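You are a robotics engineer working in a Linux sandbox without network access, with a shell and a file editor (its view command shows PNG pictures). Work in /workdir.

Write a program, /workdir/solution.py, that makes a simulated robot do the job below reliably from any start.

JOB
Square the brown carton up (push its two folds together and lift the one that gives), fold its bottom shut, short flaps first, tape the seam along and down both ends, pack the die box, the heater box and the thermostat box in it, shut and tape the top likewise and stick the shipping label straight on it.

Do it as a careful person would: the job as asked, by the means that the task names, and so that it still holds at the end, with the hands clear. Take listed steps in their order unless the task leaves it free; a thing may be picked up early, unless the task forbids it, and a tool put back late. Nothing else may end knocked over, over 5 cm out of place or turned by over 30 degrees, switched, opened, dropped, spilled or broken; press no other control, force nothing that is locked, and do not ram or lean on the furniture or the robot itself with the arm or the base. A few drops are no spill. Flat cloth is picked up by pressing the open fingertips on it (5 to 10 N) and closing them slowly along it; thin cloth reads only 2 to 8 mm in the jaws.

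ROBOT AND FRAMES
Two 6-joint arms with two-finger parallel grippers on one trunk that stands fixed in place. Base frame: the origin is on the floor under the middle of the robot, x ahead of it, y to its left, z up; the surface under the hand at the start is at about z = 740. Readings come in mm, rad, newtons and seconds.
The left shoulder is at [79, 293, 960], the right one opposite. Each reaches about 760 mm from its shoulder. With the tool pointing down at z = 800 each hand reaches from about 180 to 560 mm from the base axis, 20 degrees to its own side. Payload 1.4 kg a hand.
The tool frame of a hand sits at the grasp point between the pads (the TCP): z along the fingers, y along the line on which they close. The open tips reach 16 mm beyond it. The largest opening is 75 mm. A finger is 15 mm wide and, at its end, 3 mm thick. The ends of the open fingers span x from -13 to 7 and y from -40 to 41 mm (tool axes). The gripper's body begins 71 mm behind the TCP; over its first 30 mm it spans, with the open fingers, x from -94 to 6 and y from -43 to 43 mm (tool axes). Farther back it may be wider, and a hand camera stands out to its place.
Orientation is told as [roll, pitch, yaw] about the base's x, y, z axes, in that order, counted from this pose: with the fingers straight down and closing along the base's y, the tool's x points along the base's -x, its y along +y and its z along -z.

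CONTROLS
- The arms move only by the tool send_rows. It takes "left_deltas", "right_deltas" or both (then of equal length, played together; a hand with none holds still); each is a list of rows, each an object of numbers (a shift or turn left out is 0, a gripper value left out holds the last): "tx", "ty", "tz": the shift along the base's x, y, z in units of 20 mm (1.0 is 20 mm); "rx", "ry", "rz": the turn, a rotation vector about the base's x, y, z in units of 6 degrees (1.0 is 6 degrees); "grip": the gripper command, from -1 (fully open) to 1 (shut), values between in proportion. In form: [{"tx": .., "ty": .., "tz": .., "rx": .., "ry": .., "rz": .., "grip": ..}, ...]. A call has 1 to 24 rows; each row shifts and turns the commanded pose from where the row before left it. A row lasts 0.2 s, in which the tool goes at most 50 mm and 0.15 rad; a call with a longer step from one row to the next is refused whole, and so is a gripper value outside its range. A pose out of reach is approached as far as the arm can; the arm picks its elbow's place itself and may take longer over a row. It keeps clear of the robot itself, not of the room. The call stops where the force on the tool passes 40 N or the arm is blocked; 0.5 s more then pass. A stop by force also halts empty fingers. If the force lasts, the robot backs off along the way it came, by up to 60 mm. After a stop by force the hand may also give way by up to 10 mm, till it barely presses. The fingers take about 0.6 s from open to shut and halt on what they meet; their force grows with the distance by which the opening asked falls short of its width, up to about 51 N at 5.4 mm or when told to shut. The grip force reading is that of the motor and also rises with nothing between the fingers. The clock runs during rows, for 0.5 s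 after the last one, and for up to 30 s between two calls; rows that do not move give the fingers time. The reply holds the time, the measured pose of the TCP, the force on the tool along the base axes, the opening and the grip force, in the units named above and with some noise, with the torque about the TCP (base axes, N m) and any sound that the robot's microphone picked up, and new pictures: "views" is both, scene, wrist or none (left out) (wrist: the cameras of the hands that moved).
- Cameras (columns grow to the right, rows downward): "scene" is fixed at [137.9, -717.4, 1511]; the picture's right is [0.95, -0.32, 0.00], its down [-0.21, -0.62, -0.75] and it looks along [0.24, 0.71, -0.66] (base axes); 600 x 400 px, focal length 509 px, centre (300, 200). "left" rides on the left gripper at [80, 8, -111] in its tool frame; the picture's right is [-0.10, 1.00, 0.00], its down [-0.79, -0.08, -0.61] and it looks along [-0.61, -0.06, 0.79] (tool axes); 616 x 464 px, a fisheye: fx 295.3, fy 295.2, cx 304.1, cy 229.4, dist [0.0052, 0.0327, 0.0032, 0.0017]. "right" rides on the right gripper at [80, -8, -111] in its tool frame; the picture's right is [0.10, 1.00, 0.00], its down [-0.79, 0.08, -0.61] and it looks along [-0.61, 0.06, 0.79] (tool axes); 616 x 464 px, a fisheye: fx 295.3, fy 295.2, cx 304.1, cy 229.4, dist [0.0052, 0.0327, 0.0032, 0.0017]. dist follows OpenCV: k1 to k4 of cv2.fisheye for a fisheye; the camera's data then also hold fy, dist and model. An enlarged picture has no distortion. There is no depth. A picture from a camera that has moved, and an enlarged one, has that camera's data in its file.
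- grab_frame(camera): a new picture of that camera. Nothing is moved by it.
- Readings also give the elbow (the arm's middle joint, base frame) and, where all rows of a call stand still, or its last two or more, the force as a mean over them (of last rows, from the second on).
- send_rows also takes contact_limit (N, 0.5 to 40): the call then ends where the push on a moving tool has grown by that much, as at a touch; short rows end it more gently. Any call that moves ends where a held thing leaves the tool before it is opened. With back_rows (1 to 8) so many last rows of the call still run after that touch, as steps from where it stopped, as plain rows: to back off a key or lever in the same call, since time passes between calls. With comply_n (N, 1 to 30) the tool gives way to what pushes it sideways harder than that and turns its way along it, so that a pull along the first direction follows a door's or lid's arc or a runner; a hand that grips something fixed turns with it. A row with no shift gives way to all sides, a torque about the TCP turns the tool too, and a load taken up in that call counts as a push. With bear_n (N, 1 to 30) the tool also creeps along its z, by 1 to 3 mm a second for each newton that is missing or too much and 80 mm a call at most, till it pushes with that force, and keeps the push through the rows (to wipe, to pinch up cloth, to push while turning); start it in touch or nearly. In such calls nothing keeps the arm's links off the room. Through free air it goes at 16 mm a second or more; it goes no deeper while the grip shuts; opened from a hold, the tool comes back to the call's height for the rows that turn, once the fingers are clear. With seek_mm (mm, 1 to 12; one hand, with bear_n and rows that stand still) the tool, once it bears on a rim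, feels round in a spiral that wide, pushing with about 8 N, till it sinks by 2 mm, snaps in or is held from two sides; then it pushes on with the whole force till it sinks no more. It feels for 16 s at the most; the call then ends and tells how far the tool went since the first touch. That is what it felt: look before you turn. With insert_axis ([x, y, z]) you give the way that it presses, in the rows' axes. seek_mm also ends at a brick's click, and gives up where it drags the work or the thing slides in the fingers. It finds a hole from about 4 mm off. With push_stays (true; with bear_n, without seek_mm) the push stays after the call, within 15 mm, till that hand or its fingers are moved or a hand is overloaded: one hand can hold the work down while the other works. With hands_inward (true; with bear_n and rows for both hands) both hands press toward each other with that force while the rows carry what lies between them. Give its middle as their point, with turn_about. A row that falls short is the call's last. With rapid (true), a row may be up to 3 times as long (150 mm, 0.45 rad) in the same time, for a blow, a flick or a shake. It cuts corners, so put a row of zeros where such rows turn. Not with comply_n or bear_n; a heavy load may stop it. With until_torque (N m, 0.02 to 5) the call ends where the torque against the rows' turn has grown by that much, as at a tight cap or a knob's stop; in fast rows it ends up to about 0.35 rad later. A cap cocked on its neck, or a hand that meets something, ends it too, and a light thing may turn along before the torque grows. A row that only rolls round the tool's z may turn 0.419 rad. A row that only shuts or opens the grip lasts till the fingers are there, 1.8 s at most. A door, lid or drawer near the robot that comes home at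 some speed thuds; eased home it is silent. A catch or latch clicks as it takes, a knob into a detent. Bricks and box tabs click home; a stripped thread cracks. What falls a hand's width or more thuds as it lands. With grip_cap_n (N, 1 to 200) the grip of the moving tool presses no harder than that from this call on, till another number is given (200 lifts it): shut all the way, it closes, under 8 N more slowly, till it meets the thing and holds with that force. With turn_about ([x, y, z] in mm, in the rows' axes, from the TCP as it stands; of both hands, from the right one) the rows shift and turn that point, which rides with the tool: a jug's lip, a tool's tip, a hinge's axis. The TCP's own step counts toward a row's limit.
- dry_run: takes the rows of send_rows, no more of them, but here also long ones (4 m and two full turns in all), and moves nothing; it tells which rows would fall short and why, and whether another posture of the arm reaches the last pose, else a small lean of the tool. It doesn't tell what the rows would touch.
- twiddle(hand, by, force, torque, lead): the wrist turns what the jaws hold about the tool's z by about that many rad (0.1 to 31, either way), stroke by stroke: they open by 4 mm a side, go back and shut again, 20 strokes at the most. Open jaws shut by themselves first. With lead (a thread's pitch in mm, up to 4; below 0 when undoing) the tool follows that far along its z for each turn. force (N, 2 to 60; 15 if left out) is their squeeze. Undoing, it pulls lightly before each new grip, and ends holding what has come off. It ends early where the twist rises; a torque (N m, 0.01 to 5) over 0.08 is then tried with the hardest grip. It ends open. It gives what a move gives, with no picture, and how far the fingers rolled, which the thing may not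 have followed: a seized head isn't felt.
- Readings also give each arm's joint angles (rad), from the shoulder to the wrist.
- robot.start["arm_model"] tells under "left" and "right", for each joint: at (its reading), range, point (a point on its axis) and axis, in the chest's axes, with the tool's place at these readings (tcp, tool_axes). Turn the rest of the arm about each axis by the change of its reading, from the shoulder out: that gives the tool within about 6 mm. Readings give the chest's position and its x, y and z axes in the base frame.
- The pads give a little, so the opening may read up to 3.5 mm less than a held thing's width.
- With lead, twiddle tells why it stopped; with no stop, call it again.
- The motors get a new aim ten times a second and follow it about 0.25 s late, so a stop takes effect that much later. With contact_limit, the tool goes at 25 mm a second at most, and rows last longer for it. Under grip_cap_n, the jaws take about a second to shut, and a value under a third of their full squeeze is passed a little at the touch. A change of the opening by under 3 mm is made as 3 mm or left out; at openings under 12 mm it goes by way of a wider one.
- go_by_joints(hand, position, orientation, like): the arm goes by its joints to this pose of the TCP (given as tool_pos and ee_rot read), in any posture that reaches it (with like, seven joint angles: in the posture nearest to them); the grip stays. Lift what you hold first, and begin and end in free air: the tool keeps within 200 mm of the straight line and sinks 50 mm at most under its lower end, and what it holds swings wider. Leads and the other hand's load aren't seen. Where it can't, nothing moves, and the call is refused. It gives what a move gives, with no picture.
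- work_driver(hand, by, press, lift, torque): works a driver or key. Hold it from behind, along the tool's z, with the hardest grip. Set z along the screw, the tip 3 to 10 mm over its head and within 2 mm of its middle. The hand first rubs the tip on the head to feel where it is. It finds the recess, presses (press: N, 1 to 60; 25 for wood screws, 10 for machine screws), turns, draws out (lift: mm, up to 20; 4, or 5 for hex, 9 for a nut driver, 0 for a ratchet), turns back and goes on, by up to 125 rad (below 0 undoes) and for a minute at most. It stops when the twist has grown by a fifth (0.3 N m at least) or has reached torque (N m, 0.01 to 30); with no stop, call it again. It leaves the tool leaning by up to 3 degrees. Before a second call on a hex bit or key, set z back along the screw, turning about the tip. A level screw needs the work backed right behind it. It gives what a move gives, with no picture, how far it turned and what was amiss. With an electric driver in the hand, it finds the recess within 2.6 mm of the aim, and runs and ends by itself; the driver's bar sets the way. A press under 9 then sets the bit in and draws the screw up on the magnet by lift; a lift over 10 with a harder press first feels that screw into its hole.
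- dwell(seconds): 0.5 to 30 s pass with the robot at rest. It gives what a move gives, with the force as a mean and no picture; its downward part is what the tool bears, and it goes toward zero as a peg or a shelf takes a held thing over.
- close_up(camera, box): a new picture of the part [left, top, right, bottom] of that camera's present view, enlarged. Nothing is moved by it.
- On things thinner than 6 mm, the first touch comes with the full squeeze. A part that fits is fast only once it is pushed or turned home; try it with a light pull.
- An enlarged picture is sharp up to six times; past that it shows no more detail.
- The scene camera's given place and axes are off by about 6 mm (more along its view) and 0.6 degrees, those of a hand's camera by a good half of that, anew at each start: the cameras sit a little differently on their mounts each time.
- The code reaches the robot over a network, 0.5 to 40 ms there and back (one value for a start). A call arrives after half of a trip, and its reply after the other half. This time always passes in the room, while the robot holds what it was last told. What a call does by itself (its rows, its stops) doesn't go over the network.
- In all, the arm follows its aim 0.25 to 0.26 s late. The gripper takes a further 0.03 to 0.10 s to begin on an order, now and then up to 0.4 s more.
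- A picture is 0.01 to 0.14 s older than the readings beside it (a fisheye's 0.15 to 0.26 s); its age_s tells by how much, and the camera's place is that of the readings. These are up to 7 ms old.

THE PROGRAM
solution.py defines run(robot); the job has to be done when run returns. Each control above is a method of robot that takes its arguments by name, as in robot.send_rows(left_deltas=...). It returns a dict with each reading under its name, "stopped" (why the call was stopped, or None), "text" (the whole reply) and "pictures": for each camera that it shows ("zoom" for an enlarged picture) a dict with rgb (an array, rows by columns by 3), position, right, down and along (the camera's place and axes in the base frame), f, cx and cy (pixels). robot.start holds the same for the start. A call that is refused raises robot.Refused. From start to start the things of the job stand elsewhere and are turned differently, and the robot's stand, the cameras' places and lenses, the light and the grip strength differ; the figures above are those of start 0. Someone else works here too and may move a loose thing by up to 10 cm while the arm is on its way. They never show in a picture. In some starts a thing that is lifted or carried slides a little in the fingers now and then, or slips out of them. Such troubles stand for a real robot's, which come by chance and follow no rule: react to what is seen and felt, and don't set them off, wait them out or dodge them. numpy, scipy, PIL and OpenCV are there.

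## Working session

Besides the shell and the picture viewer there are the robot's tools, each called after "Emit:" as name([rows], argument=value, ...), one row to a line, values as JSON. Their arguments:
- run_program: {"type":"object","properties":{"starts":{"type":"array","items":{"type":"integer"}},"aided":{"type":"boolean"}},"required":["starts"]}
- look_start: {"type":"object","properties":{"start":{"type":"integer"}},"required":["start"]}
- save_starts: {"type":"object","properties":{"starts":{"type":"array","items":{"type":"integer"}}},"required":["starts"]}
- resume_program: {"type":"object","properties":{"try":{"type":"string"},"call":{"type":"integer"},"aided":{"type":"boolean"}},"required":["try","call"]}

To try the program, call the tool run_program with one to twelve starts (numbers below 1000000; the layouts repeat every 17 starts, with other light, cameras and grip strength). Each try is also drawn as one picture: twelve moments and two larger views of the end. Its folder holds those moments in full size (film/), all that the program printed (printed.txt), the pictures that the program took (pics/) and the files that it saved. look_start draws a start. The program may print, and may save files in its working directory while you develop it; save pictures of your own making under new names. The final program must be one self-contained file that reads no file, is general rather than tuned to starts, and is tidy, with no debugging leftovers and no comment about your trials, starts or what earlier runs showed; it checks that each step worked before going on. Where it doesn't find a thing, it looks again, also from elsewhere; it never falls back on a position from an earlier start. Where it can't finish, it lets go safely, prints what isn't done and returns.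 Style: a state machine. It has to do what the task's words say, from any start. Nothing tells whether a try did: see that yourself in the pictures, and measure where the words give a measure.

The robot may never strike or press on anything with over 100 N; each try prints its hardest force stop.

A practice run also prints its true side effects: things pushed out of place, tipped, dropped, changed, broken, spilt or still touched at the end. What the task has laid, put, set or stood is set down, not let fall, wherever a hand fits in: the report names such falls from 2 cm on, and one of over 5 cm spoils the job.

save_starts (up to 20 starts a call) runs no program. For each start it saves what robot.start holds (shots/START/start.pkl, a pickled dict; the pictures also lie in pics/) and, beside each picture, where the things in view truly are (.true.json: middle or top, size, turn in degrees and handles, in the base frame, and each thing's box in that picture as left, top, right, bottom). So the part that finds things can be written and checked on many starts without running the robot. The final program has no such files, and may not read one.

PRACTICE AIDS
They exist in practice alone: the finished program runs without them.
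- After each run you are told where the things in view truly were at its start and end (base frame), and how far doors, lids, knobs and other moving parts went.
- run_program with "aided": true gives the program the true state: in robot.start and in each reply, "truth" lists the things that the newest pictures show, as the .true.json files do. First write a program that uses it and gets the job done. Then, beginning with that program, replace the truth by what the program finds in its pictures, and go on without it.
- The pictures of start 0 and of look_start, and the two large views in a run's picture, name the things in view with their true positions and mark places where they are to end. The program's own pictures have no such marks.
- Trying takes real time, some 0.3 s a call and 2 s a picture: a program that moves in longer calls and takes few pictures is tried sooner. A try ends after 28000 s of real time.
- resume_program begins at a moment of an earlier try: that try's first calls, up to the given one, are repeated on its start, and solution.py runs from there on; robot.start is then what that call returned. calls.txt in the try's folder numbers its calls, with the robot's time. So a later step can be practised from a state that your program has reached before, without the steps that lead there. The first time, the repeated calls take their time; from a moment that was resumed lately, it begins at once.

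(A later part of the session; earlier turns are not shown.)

View /tmp/m.png

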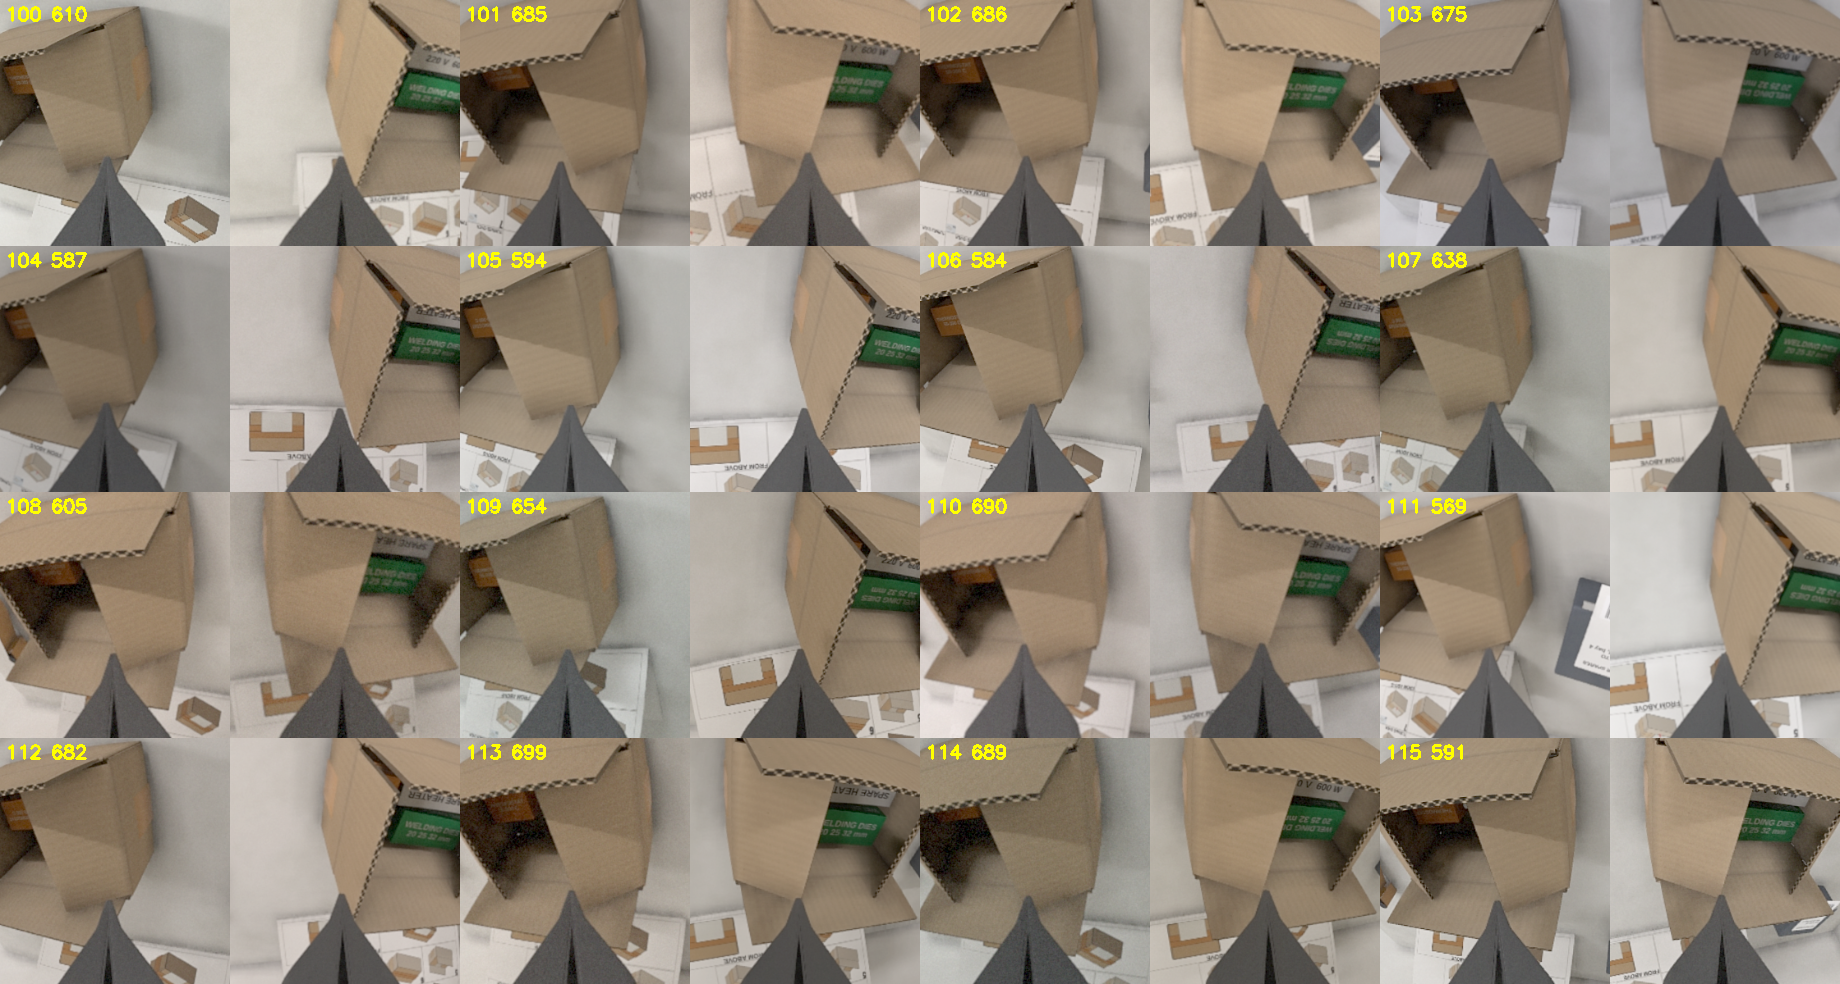

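```bash
cd /workdir && grep -l "taken to be in the carton" runs/*/printed.txt; echo ---; ls -d runs/1[12][0-9]_start* | wc -l; cat runs/11[4-9]_*/printed.txt runs/12*/printed.txt | grep "held thing left" | cut -d: -f1 | sort | uniq -c; echo ---; for s in 110 111; do grep -n -B7 -A3 "go_by_joints" runs/125_start$s/calls.txt | tr '\n' ';' | cut -c1-520; echo; done; echo ---; grep -h -A1 "row 8 (left hand): the arm was blocked" runs/11[4-9]*/log.txt runs/12*/log.txt | grep -v TEXT | cut -c1-260 | head -12
```

```text
---
94
      3 make room
      6 pack
     28 tape end
---
768-768 1179.2 s grab_frame;769-769 1180.9 s send_rows;770-770 1182.0 s send_rows;771-771 1183.7 s send_rows;772-772 1186.3 s send_rows;773-773 1187.4 s dwell;774-774 1189.6 s send_rows;775:775 1190.3 s go_by_joints;776:776 1191.0 s go_by_joints;777-777 1191.0 s close_up;778-778 1191.6 s close_up;779-779 1194.6 s send_rows;

667-667 1029.7 s grab_frame;668-668 1029.7 s grab_frame;669-669 1031.3 s send_rows;670-670 1033.0 s send_rows;671-671 1035.6 s send_rows;672-672 1036.7 s dwell;673-673 1038.9 s send_rows;674:674 1039.6 s go_by_joints;675:675 1040.3 s go_by_joints;676-676 1043.7 s send_rows;677-677 1043.7 s close_up;678-678 1044.0 s close_up;

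---
[757] t1354 clamp:1371<shift_carton:1427<tape_end:2118 | l [307 -44 812] e[0 0 0] r0 F[-1 1 0] g0 | r [ 445 -200 815] e[0 0 0] r0 F[ 1 -2 -1] g0
TROUBLE the left and right hand was stopped: stopped in row 8 (left hand): the arm was blocked (hand on something outside); the commanded pose is now the measured one ['tape_end:2118', 'shift_carton:1427', 'clamp:1371', 'go:1349', 'move:2420', 'move:377', 'sen
=== ready_gun call 757 t1354
--
[693] t1199 clamp:1378<shift_carton:1434<turn_carton:144 | l [305 -51 811] e[0 0 0] r0 F[-1 -1 -0] g0 | r [ 457 -201 809] e[0 0 0] r0 F[ 0 -0 1] g0
TROUBLE the left and right hand was stopped: stopped in row 8 (left hand): the arm was blocked (hand on something outside); the commanded pose is now the measured one ['fold_long_flap:2119', 'turn_carton:1441', 'shift_carton:1434', 'clamp:1378', 'go:1356', 'mo
=== fold_long_flap call 693 t1199
--
[700] t1073 clamp:1378<shift_carton:1434<tape_end:2133 | l [304 -46 810] e[0 0 0] r0 F[-1 1 -1] g0 | r [ 449 -199 812] e[0 0 0] r0 F[-0 -1 -0] g0
TROUBLE the left and right hand was stopped: stopped in row 8 (left hand): the arm was blocked (hand on something outside); the commanded pose is now the measured one ['tape_end:2133', 'shift_carton:1434', 'clamp:1378', 'go:1356', 'move:2439', 'move:382', 'sen
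=== ready_gun call 700 t1073
--
```

```bash
cd /workdir && cmp solution.py bak/final_124.py && echo same
```

```text
same
```

Emit:
run_program(starts=[116,117,118,127,132,136])

```text
start 116: the program ran to its end; ended at 1428 s after 927 calls; force stops 0; side effects: none; picture: runs/126_start116/film.png
truly, at the start (base frame, mm): brown carton middle [406.0, -80.0, 742.0], turned -128.0 degrees; die box middle [263.0, 126.0, 760.0], turned -93.0 degrees; brown carton inside top [371.0, -52.0, 813.0], turned -128.0 degrees; heater box middle [386.0, 138.0, 758.0], turned 60.0 degrees; thermostat box middle [355.0, 311.0, 759.0], turned 38.0 degrees; shipping label middle [520.0, 193.0, 815.0], turned -103.0 degrees; brown carton back bottom flap middle [252.0, -136.0, 751.0], turned to 0.0 degrees (shut 90.0, open 0.0); brown carton front bottom flap middle [338.0, -26.0, 742.0], turned to 0.0 degrees (shut 90.0, open 0.0); brown carton left bottom flap middle [360.0, -5.0, 748.0], turned to 0.0 degrees (shut 90.0, open 0.0); brown carton back wall middle [320.0, -190.0, 751.0], turned to 178.0 degrees (shut 90.0, open 0.0); brown carton left wall middle [425.0, -56.0, 748.0], turned to 2.0 degrees (shut 90.0, open 0.0); label feeder middle [545.0, 187.0, 777.0], turned -103.0 degrees; brown carton back top flap middle [388.0, -243.0, 751.0], turned to 0.0 degrees (shut 90.0, open 0.0); brown carton front top flap middle [474.0, -133.0, 742.0], turned to 0.0 degrees (shut 90.0, open 0.0); brown carton left top flap middle [490.0, -107.0, 748.0], turned to 0.0 degrees (shut 90.0, open 0.0); leaflet middle [686.0, -141.0, 873.0], turned -91.0 degrees
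truly, at the end (base frame, mm): brown carton middle [465.0, -111.0, 792.0], turned -87.0 degrees; shipping label middle [366.0, -122.0, 845.0], turned -178.0 degrees; red tape gun middle [486.0, -469.0, 769.0], turned 7.0 degrees; brown carton right wall middle [397.0, -217.0, 792.0], turned to 88.9 degrees (shut 90.0, open 0.0); brown carton right top flap middle [395.0, -181.0, 839.0], turned to 89.9 degrees (shut 90.0, open 0.0); brown carton back top flap middle [357.0, -118.0, 843.0], turned to 89.7 degrees (shut 90.0, open 0.0); brown carton front top flap middle [429.0, -112.0, 843.0], turned to 90.2 degrees (shut 90.0, open 0.0); brown carton back wall middle [321.0, -120.0, 792.0], turned to 91.1 degrees (shut 90.0, open 0.0); brown carton back bottom flap middle [357.0, -118.0, 742.0], turned to 90.0 degrees (shut 90.0, open 0.0); leaflet middle [686.0, -141.0, 873.0], turned -91.0 degrees; brown carton left top flap middle [390.0, -49.0, 839.0], turned to 89.9 degrees (shut 90.0, open 0.0)
truly, parts that move: brown carton back bottom flap turns from 90 (shut) to 0 (open) degrees: 0 at the start, -0.2 to 90.3 on the way, 90 at the end; brown carton front bottom flap turns from 90 (shut) to 0 (open) degrees: 0 at the start, 0 to 90.4 on the way, 90 at the end; brown carton left bottom flap turns from 90 (shut) to 0 (open) degrees: 0 at the start, 0 to 141.4 on the way, 89.7 at the end; brown carton back wall turns from 90 (shut) to 0 (open) degrees: 178 at the start, 45 to 178 on the way, 91.1 at the end; brown carton left wall turns from 90 (shut) to 0 (open) degrees: 2 at the start, 2 to 135 on the way, 88.9 at the end; brown carton back top flap turns from 90 (shut) to 0 (open) degrees: 0 at the start, -1 to 90.4 on the way, 89.7 at the end; brown carton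 front top flap turns from 90 (shut) to 0 (open) degrees: 0 at the start, -1.2 to 90.4 on the way, 90.2 at the end; brown carton left top flap turns from 90 (shut) to 0 (open) degrees: 0 at the start, 0 to 138.5 on the way, 89.9 at the end
pack: the left hand was stopped: stopped in row 3 (left hand): the held thing left the tool; the commanded pose is now the measured one
pack: the left hand was stopped: stopped in row 1 (left hand): the held thing left the tool; the commanded pose is now the measured one
fold long flap: the left and right hand was stopped: stopped in row 13 (left hand): the arm was blocked (hand on something outside); the commanded pose is now the measured one
tape end: the left and right hand was stopped: stopped in row 8 (left hand): the arm was blocked (hand on something outside); the commanded pose is now the measured one
check tape: the tape isn't on the seam
The job is done.

start 117: the program ran to its end; ended at 1491 s after 951 calls; force stops 0; side effects: none; picture: runs/126_start117/film.png
truly, at the start (base frame, mm): brown carton middle [337.0, -79.0, 742.0], turned -123.0 degrees; die box middle [240.0, 128.0, 760.0], turned -69.0 degrees; brown carton inside top [300.0, -55.0, 813.0], turned -123.0 degrees; heater box middle [309.0, 338.0, 758.0], turned 105.0 degrees; thermostat box middle [362.0, 154.0, 759.0], turned 119.0 degrees; shipping label middle [481.0, 168.0, 815.0], turned -89.0 degrees; brown carton front bottom flap middle [265.0, -32.0, 742.0], turned to 0.0 degrees (shut 90.0, open 0.0); brown carton left bottom flap middle [284.0, -9.0, 748.0], turned to 0.0 degrees (shut 90.0, open 0.0); brown carton left wall middle [353.0, -54.0, 748.0], turned to 2.0 degrees (shut 90.0, open 0.0); brown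 carton back bottom flap middle [188.0, -149.0, 751.0], turned to 0.0 degrees (shut 90.0, open 0.0); label feeder middle [507.0, 168.0, 777.0], turned -89.0 degrees; brown carton back wall middle [261.0, -196.0, 751.0], turned to 178.0 degrees (shut 90.0, open 0.0); brown carton left top flap middle [422.0, -99.0, 748.0], turned to 0.0 degrees (shut 90.0, open 0.0); brown carton front top flap middle [409.0, -126.0, 742.0], turned to 0.0 degrees (shut 90.0, open 0.0); brown carton back top flap middle [333.0, -243.0, 751.0], turned to 0.0 degrees (shut 90.0, open 0.0); red tape gun middle [367.0, -413.0, 769.0], turned 15.0 degrees
truly, at the end (base frame, mm): brown carton middle [455.0, -93.0, 792.0], turned -67.0 degrees; shipping label middle [368.0, -143.0, 845.0], turned -158.0 degrees; red tape gun middle [377.0, -413.0, 769.0], turned 15.0 degrees; brown carton right wall middle [429.0, -216.0, 792.0], turned to 88.8 degrees (shut 90.0, open 0.0); brown carton right top flap middle [415.0, -183.0, 839.0], turned to 89.9 degrees (shut 90.0, open 0.0); brown carton back wall middle [324.0, -152.0, 792.0], turned to 91.2 degrees (shut 90.0, open 0.0); brown carton back top flap middle [357.0, -138.0, 843.0], turned to 90.2 degrees (shut 90.0, open 0.0); brown carton back bottom flap middle [357.0, -138.0, 742.0], turned to 90.0 degrees (shut 90.0, open 0.0); label feeder middle [507.0, 168.0, 777.0], turned -89.0 degrees; brown carton front top flap middle [422.0, -107.0, 843.0], turned to 90.2 degrees (shut 90.0, open 0.0); brown carton left top flap middle [364.0, -61.0, 839.0], turned to 89.9 degrees (shut 90.0, open 0.0); brown carton left wall middle [349.0, -29.0, 792.0], turned to 88.8 degrees (shut 90.0, open 0.0)
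truly, parts that move: brown carton front bottom flap turns from 90 (shut) to 0 (open) degrees: 0 at the start, 0 to 90.4 on the way, 90 at the end; brown carton left bottom flap turns from 90 (shut) to 0 (open) degrees: 0 at the start, 0 to 141.5 on the way, 89.7 at the end; brown carton left wall turns from 90 (shut) to 0 (open) degrees: 2 at the start, 2 to 135 on the way, 88.8 at the end; brown carton back bottom flap turns from 90 (shut) to 0 (open) degrees: 0 at the start, -0.1 to 90.4 on the way, 90 at the end; brown carton back wall turns from 90 (shut) to 0 (open) degrees: 178 at the start, 45 to 178 on the way, 91.2 at the end; brown carton left top flap turns from 90 (shut) to 0 (open) degrees: 0 at the start, 0 to 138.5 on the way, 89.9 at the end; brown carton front top flap turns from 90 (shut) to 0 (open) degrees: 0 at the start, -1.6 to 90.4 on the way, 90.2 at the end; brown carton back top flap turns from 90 (shut) to 0 (open) degrees: 0 at the start, -0.1 to 90.4 on the way, 90.2 at the end
square up: no free way for the right arm
square up: the carton doesn't open
pack: the left hand was stopped: stopped in row 8 (left hand): the held thing left the tool; the commanded pose is now the measured one
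pack: the heater box is no longer where it was
tape end: the right hand was stopped: stopped in row 13 (right hand): the held thing left the tool; the commanded pose is now the measured one
check tape: the tape isn't on the seam
The job is done.

start 118: the program ran to its end; ended at 1461 s after 965 calls; force stops 0; side effects: none; picture: runs/126_start118/film.png
truly, at the start (base frame, mm): brown carton middle [350.0, -191.0, 742.0], turned -90.0 degrees; die box middle [265.0, 36.0, 760.0], turned 179.0 degrees; brown carton inside top [306.0, -191.0, 813.0], turned -90.0 degrees; heater box middle [318.0, 165.0, 758.0], turned -80.0 degrees; thermostat box middle [375.0, -19.0, 759.0], turned -168.0 degrees; shipping label middle [455.0, 161.0, 815.0], turned -82.0 degrees; label feeder middle [480.0, 165.0, 777.0], turned -82.0 degrees; brown carton left wall middle [350.0, -161.0, 748.0], turned to 2.0 degrees (shut 90.0, open 0.0); brown carton left bottom flap middle [268.0, -161.0, 748.0], turned to 0.0 degrees (shut 90.0, open 0.0); brown carton front bottom flap middle [264.0, -191.0, 742.0], turned to 0.0 degrees (shut 90.0, open 0.0); brown carton back wall middle [351.0, -331.0, 751.0], turned to 178.0 degrees (shut 90.0, open 0.0); brown carton back bottom flap middle [265.0, -331.0, 751.0], turned to 0.0 degrees (shut 90.0, open 0.0); brown carton left top flap middle [433.0, -160.0, 748.0], turned to 0.0 degrees (shut 90.0, open 0.0); brown carton front top flap middle [437.0, -190.0, 742.0], turned to 0.0 degrees (shut 90.0, open 0.0); brown carton back top flap middle [437.0, -330.0, 751.0], turned to 0.0 degrees (shut 90.0, open 0.0); leaflet middle [633.0, -262.0, 873.0], turned -88.0 degrees
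truly, at the end (base frame, mm): brown carton middle [456.0, -88.0, 792.0], turned -65.0 degrees; shipping label middle [363.0, -137.0, 845.0], turned -157.0 degrees; red tape gun middle [329.0, -561.0, 769.0], turned 23.0 degrees; label feeder middle [480.0, 165.0, 777.0], turned -82.0 degrees; brown carton left top flap middle [364.0, -59.0, 839.0], turned to 89.9 degrees (shut 90.0, open 0.0); brown carton right wall middle [434.0, -212.0, 792.0], turned to 89.0 degrees (shut 90.0, open 0.0); brown carton left wall middle [348.0, -27.0, 792.0], turned to 89.0 degrees (shut 90.0, open 0.0); brown carton front top flap middle [423.0, -103.0, 843.0], turned to 90.2 degrees (shut 90.0, open 0.0)
truly, parts that move: brown carton left wall turns from 90 (shut) to 0 (open) degrees: 2 at the start, 2 to 135 on the way, 89 at the end; brown carton left bottom flap turns from 90 (shut) to 0 (open) degrees: 0 at the start, 0 to 141.3 on the way, 89.7 at the end; brown carton front bottom flap turns from 90 (shut) to 0 (open) degrees: 0 at the start, 0 to 90.4 on the way, 90 at the end; brown carton back wall turns from 90 (shut) to 0 (open) degrees: 178 at the start, 45 to 178 on the way, 91 at the end; brown carton back bottom flap turns from 90 (shut) to 0 (open) degrees: 0 at the start, 0 to 90.4 on the way, 90 at the end; brown carton left top flap turns from 90 (shut) to 0 (open) degrees: 0 at the start, 0 to 138.4 on the way, 89.9 at the end; brown carton front top flap turns from 90 (shut) to 0 (open) degrees: 0 at the start, -2.2 to 90.4 on the way, 90.2 at the end; brown carton back top flap turns from 90 (shut) to 0 (open) degrees: 0 at the start, -0.5 to 90.4 on the way, 90 at the end
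make room: the die box isn't in the fingers
make room: the die box is no longer where it was
tape end: the right hand was stopped: stopped in row 24 (right hand): the held thing left the tool; the commanded pose is now the measured one
tape end: the left and right hand was stopped: stopped in row 8 (left hand): the arm was blocked (hand on something outside); the commanded pose is now the measured one
check tape: the tape isn't on the seam
The job is done.

start 127: the program ran to its end; ended at 1935 s after 1209 calls; force stops 1, the hardest at 40 N; side effects: none; picture: runs/126_start127/film.png
truly, at the start (base frame, mm): die box middle [450.0, 51.0, 760.0], turned 145.0 degrees; brown carton inside top [367.0, -146.0, 813.0], turned -93.0 degrees; heater box middle [411.0, 180.0, 758.0], turned 82.0 degrees; thermostat box middle [645.0, 18.0, 759.0], turned 116.0 degrees; shipping label middle [587.0, 185.0, 815.0], turned -90.0 degrees; brown carton front bottom flap middle [326.0, -144.0, 742.0], turned to 0.0 degrees (shut 90.0, open 0.0); brown carton back bottom flap middle [317.0, -284.0, 751.0], turned to 0.0 degrees (shut 90.0, open 0.0); brown carton left bottom flap middle [331.0, -114.0, 748.0], turned to 0.0 degrees (shut 90.0, open 0.0); brown carton back wall middle [404.0, -289.0, 751.0], turned to 178.0 degrees (shut 90.0, open 0.0); brown carton left wall middle [413.0, -119.0, 748.0], turned to 2.0 degrees (shut 90.0, open 0.0); brown carton right bottom flap middle [320.0, -314.0, 744.0], turned to -0.0 degrees (shut 90.0, open 0.0); brown carton right wall middle [402.0, -319.0, 744.0], turned to 2.0 degrees (shut 90.0, open 0.0); brown carton front top flap middle [498.0, -154.0, 742.0], turned to 0.0 degrees (shut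 90.0, open 0.0); brown carton back top flap middle [490.0, -294.0, 751.0], turned to 0.0 degrees (shut 90.0, open 0.0); brown carton left top flap middle [496.0, -124.0, 748.0], turned to 0.0 degrees (shut 90.0, open 0.0); brown carton right top flap middle [484.0, -324.0, 744.0], turned to -0.0 degrees (shut 90.0, open 0.0)
truly, at the end (base frame, mm): brown carton middle [498.0, -124.0, 792.0], turned -89.0 degrees; shipping label middle [403.0, -129.0, 845.0], turned -179.0 degrees
truly, parts that move: brown carton front bottom flap turns from 90 (shut) to 0 (open) degrees: 0 at the start, 0 to 90.4 on the way, 90 at the end; brown carton back bottom flap turns from 90 (shut) to 0 (open) degrees: 0 at the start, -0.1 to 90.3 on the way, 90 at the end; brown carton left bottom flap turns from 90 (shut) to 0 (open) degrees: 0 at the start, 0 to 140.9 on the way, 89.7 at the end; brown carton back wall turns from 90 (shut) to 0 (open) degrees: 178 at the start, 45 to 178 on the way, 91 at the end; brown carton left wall turns from 90 (shut) to 0 (open) degrees: 2 at the start, 2 to 135 on the way, 89 at the end; brown carton right bottom flap turns from 90 (shut) to 0 (open) degrees: -0 at the start, -0 to 139.4 on the way, 89.6 at the end; brown carton right wall turns from 90 (shut) to 0 (open) degrees: 2 at the start, 2 to 135 on the way, 89 at the end; brown carton front top flap turns from 90 (shut) to 0 (open) degrees: 0 at the start, -1.4 to 90.4 on the way, 90.2 at the end
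square up: the carton doesn't open
tape end: the right hand was stopped: stopped in row 17 (right hand): the held thing left the tool; the commanded pose is now the measured one
ready gun: the tape gun is no longer where it was
ready gun: the tape gun is no longer where it was
check tape: the tape isn't on the seam
pack: the left hand was stopped: stopped in row 6 (left hand): the held thing left the tool; the commanded pose is now the measured one
ready box: the thermostat box has moved
ready box: the left hand was stopped: stopped in row 11 (left hand): the force on the tool passed its limit at 40 N (the readings are from after the stop); the commanded pose is now the measured one
ready box: the thermostat box has moved
ready box: the thermostat box is no longer where it was
tape end: the right hand was stopped: stopped in row 20 (right hand): the held thing left the tool; the commanded pose is now the measured one
check tape: the tape isn't on the seam
The job is done.

start 132: the program ran to its end; ended at 1214 s after 796 calls; force stops 0; side effects: none; picture: runs/126_start132/film.png
truly, at the start (base frame, mm): brown carton middle [409.0, -108.0, 742.0], turned -75.0 degrees; die box middle [382.0, 92.0, 760.0], turned -169.0 degrees; brown carton inside top [366.0, -119.0, 813.0], turned -75.0 degrees; heater box middle [477.0, 219.0, 758.0], turned 117.0 degrees; thermostat box middle [521.0, 88.0, 759.0], turned -83.0 degrees; shipping label middle [693.0, 126.0, 815.0], turned -100.0 degrees; brown carton left bottom flap middle [322.0, -100.0, 748.0], turned to 0.0 degrees (shut 90.0, open 0.0); brown carton front bottom flap middle [326.0, -130.0, 742.0], turned to 0.0 degrees (shut 90.0, open 0.0); brown carton back bottom flap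 middle [362.0, -265.0, 751.0], turned to 0.0 degrees (shut 90.0, open 0.0); brown carton left wall middle [402.0, -79.0, 748.0], turned to 2.0 degrees (shut 90.0, open 0.0); brown carton back wall middle [445.0, -243.0, 751.0], turned to 178.0 degrees (shut 90.0, open 0.0); brown carton left top flap middle [481.0, -58.0, 748.0], turned to 0.0 degrees (shut 90.0, open 0.0); brown carton front top flap middle [493.0, -86.0, 742.0], turned to 0.0 degrees (shut 90.0, open 0.0); brown carton back top flap middle [529.0, -221.0, 751.0], turned to 0.0 degrees (shut 90.0, open 0.0); label feeder middle [719.0, 121.0, 777.0], turned -100.0 degrees
truly, at the end (base frame, mm): brown carton middle [493.0, -121.0, 792.0], turned -91.0 degrees; shipping label middle [394.0, -127.0, 845.0], turned 178.0 degrees; red tape gun middle [541.0, -481.0, 769.0], turned 18.0 degrees; brown carton right wall middle [419.0, -223.0, 792.0], turned to 88.9 degrees (shut 90.0, open 0.0); brown carton right top flap middle [419.0, -188.0, 839.0], turned to 89.9 degrees (shut 90.0, open 0.0); brown carton front top flap middle [457.0, -121.0, 843.0], turned to 90.2 degrees (shut 90.0, open 0.0); brown carton back top flap middle [385.0, -122.0, 843.0], turned to 90.0 degrees (shut 90.0, open 0.0); brown carton front bottom flap middle [457.0, -121.0, 742.0], turned to 90.0 degrees (shut 90.0, open 0.0); brown carton back bottom flap middle [385.0, -122.0, 742.0], turned to 90.0 degrees (shut 90.0, open 0.0); brown carton back wall middle [349.0, -121.0, 792.0], turned to 91.1 degrees (shut 90.0, open 0.0)
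truly, parts that move: brown carton left bottom flap turns from 90 (shut) to 0 (open) degrees: 0 at the start, 0 to 141.4 on the way, 89.7 at the end; brown carton front bottom flap turns from 90 (shut) to 0 (open) degrees: 0 at the start, 0 to 90.4 on the way, 90 at the end; brown carton back bottom flap turns from 90 (shut) to 0 (open) degrees: 0 at the start, 0 to 90.3 on the way, 90 at the end; brown carton left wall turns from 90 (shut) to 0 (open) degrees: 2 at the start, 2 to 135 on the way, 88.9 at the end; brown carton back wall turns from 90 (shut) to 0 (open) degrees: 178 at the start, 45 to 178 on the way, 91.1 at the end; brown carton left top flap turns from 90 (shut) to 0 (open) degrees: 0 at the start, 0 to 138.3 on the way, 89.9 at the end; brown carton front top flap turns from 90 (shut) to 0 (open) degrees: 0 at the start, -2.6 to 90.4 on the way, 90.2 at the end; brown carton back top flap turns from 90 (shut) to 0 (open) degrees: 0 at the start, -0.7 to 90.4 on the way, 90 at the end
The job is done.

start 136: the program ran to its end; ended at 1332 s after 873 calls; force stops 0; side effects: none; picture: runs/126_start136/film.png
truly, at the start (base frame, mm): brown carton middle [304.0, -127.0, 742.0], turned -30.0 degrees; die box middle [359.0, 264.0, 760.0], turned -163.0 degrees; brown carton inside top [281.0, -166.0, 813.0], turned -30.0 degrees; heater box middle [245.0, 66.0, 758.0], turned -157.0 degrees; thermostat box middle [384.0, 99.0, 759.0], turned -127.0 degrees; shipping label middle [517.0, 127.0, 815.0], turned -104.0 degrees; brown carton left wall middle [278.0, -112.0, 748.0], turned to 2.0 degrees (shut 90.0, open 0.0); brown carton left top flap middle [320.0, -41.0, 748.0], turned to 0.0 degrees (shut 90.0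, open 0.0); brown carton left bottom flap middle [236.0, -183.0, 748.0], turned to 0.0 degrees (shut 90.0, open 0.0); brown carton front top flap middle [348.0, -53.0, 742.0], turned to 0.0 degrees (shut 90.0, open 0.0); brown carton front bottom flap middle [260.0, -202.0, 742.0], turned to 0.0 degrees (shut 90.0, open 0.0); brown carton back wall middle [425.0, -198.0, 751.0], turned to 178.0 degrees (shut 90.0, open 0.0); brown carton back top flap middle [468.0, -124.0, 751.0], turned to 0.0 degrees (shut 90.0, open 0.0); brown carton back bottom flap middle [381.0, -272.0, 751.0], turned to 0.0 degrees (shut 90.0, open 0.0); label feeder middle [542.0, 121.0, 777.0], turned -104.0 degrees
truly, at the end (base frame, mm): brown carton middle [464.0, -122.0, 792.0], turned -89.0 degrees; shipping label middle [367.0, -132.0, 845.0], turned -180.0 degrees
truly, parts that move: brown carton left wall turns from 90 (shut) to 0 (open) degrees: 2 at the start, 2 to 135 on the way, 89.1 at the end; brown carton left top flap turns from 90 (shut) to 0 (open) degrees: 0 at the start, 0 to 138.3 on the way, 90 at the end; brown carton left bottom flap turns from 90 (shut) to 0 (open) degrees: 0 at the start, -0.1 to 140.6 on the way, 89.7 at the end; brown carton front top flap turns from 90 (shut) to 0 (open) degrees: 0 at the start, -3.3 to 90.4 on the way, 90.2 at the end; brown carton front bottom flap turns from 90 (shut) to 0 (open) degrees: 0 at the start, 0 to 90.4 on the way, 90 at the end; brown carton back wall turns from 90 (shut) to 0 (open) degrees: 178 at the start, 45 to 178 on the way, 90.9 at the end; brown carton back top flap turns from 90 (shut) to 0 (open) degrees: 0 at the start, -0.1 to 90.4 on the way, 90.3 at the end; brown carton back bottom flap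 turns from 90 (shut) to 0 (open) degrees: 0 at the start, -0.5 to 90.3 on the way, 90 at the end
The job is done.
```

```bash
cd /workdir && cmp solution.py bak/final_124.py && echo same && python3 - <<'E'
from PIL import Image
import numpy as np, glob, os, cv2
ims=[]
for d in sorted(glob.glob('runs/126_start*')):
    F=sorted(glob.glob(d+'/pics/*.png'),key=lambda f:int(os.path.basename(f).split('_')[0]))
    kinds=[os.path.basename(f).split('_')[1][:-4] for f in F]
    def green(f):
        a=np.array(Image.open(f).convert('RGB')).astype(float)[:330,170:450]
        return ((a[...,1]>1.7*a[...,0])&(a[...,1]>1.3*a[...,2])&(a[...,1]>15)).sum()
    pairs=[k for k in range(len(F)-1) if kinds[k]=='left' and kinds[k+1]=='right' and k>len(F)*0.45]
    k=max(pairs,key=lambda k:green(F[k+1]))
    cs=[cv2.resize((255*(np.array(Image.open(f).convert('RGB'))[0:300,130:490]/255)**0.55).astype(np.uint8),(255,212)) for f in F[k:k+2]]
    end=np.array(Image.open(sorted(glob.glob(d+'/film/*.png'))[-1]).convert('RGB').resize((510,340)))
    c=np.vstack([np.hstack(cs),end]); cv2.putText(c,d[-3:],(5,20),0,0.6,(255,255,0),2); ims.append(c)
Image.fromarray(np.vstack([np.hstack(ims[i:i+3]) for i in (0,3)])).save('/tmp/m.png')
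E
cat runs/12[456]_*/printed.txt | grep "held thing left" | cut -d: -f1 | sort | uniq -c; grep -l "held thing left" runs/12[456]_*/printed.txt | wc -l; grep -c "arm was blocked" runs/12[456]_*/printed.txt | grep -v ":0"
```

```text
same
      5 pack
      8 tape end
8
runs/125_start110/printed.txt:1
runs/125_start111/printed.txt:1
runs/126_start116/printed.txt:2
runs/126_start118/printed.txt:1
```

View /tmp/m.png

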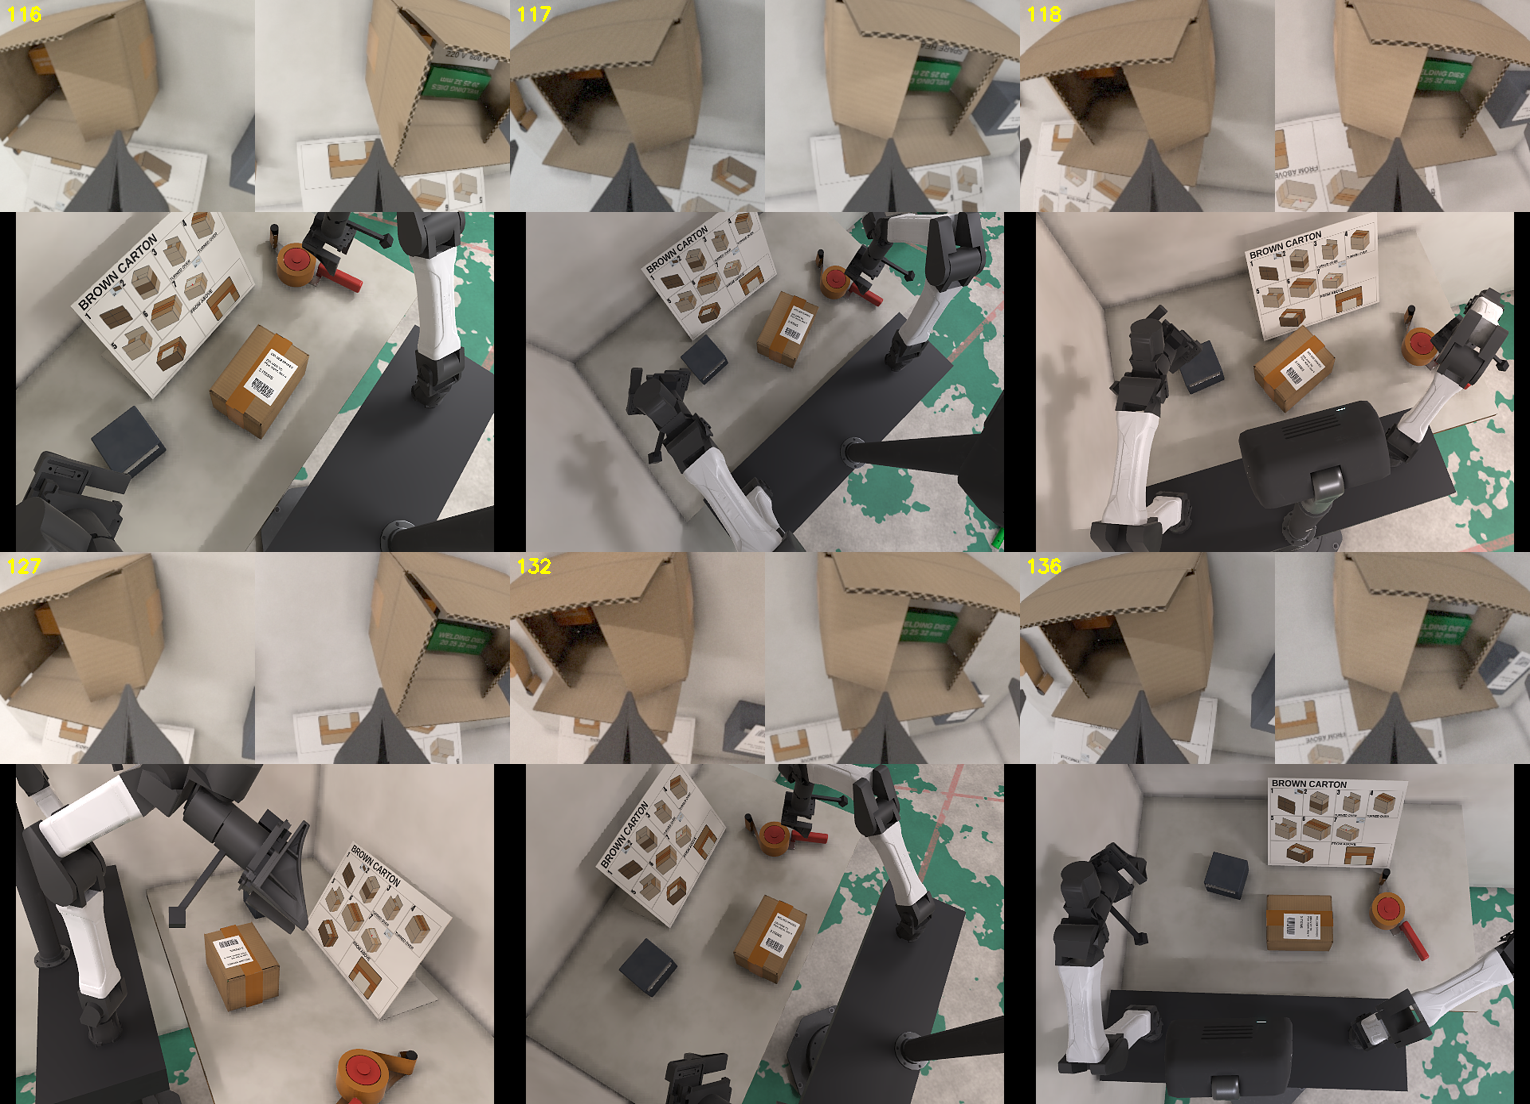

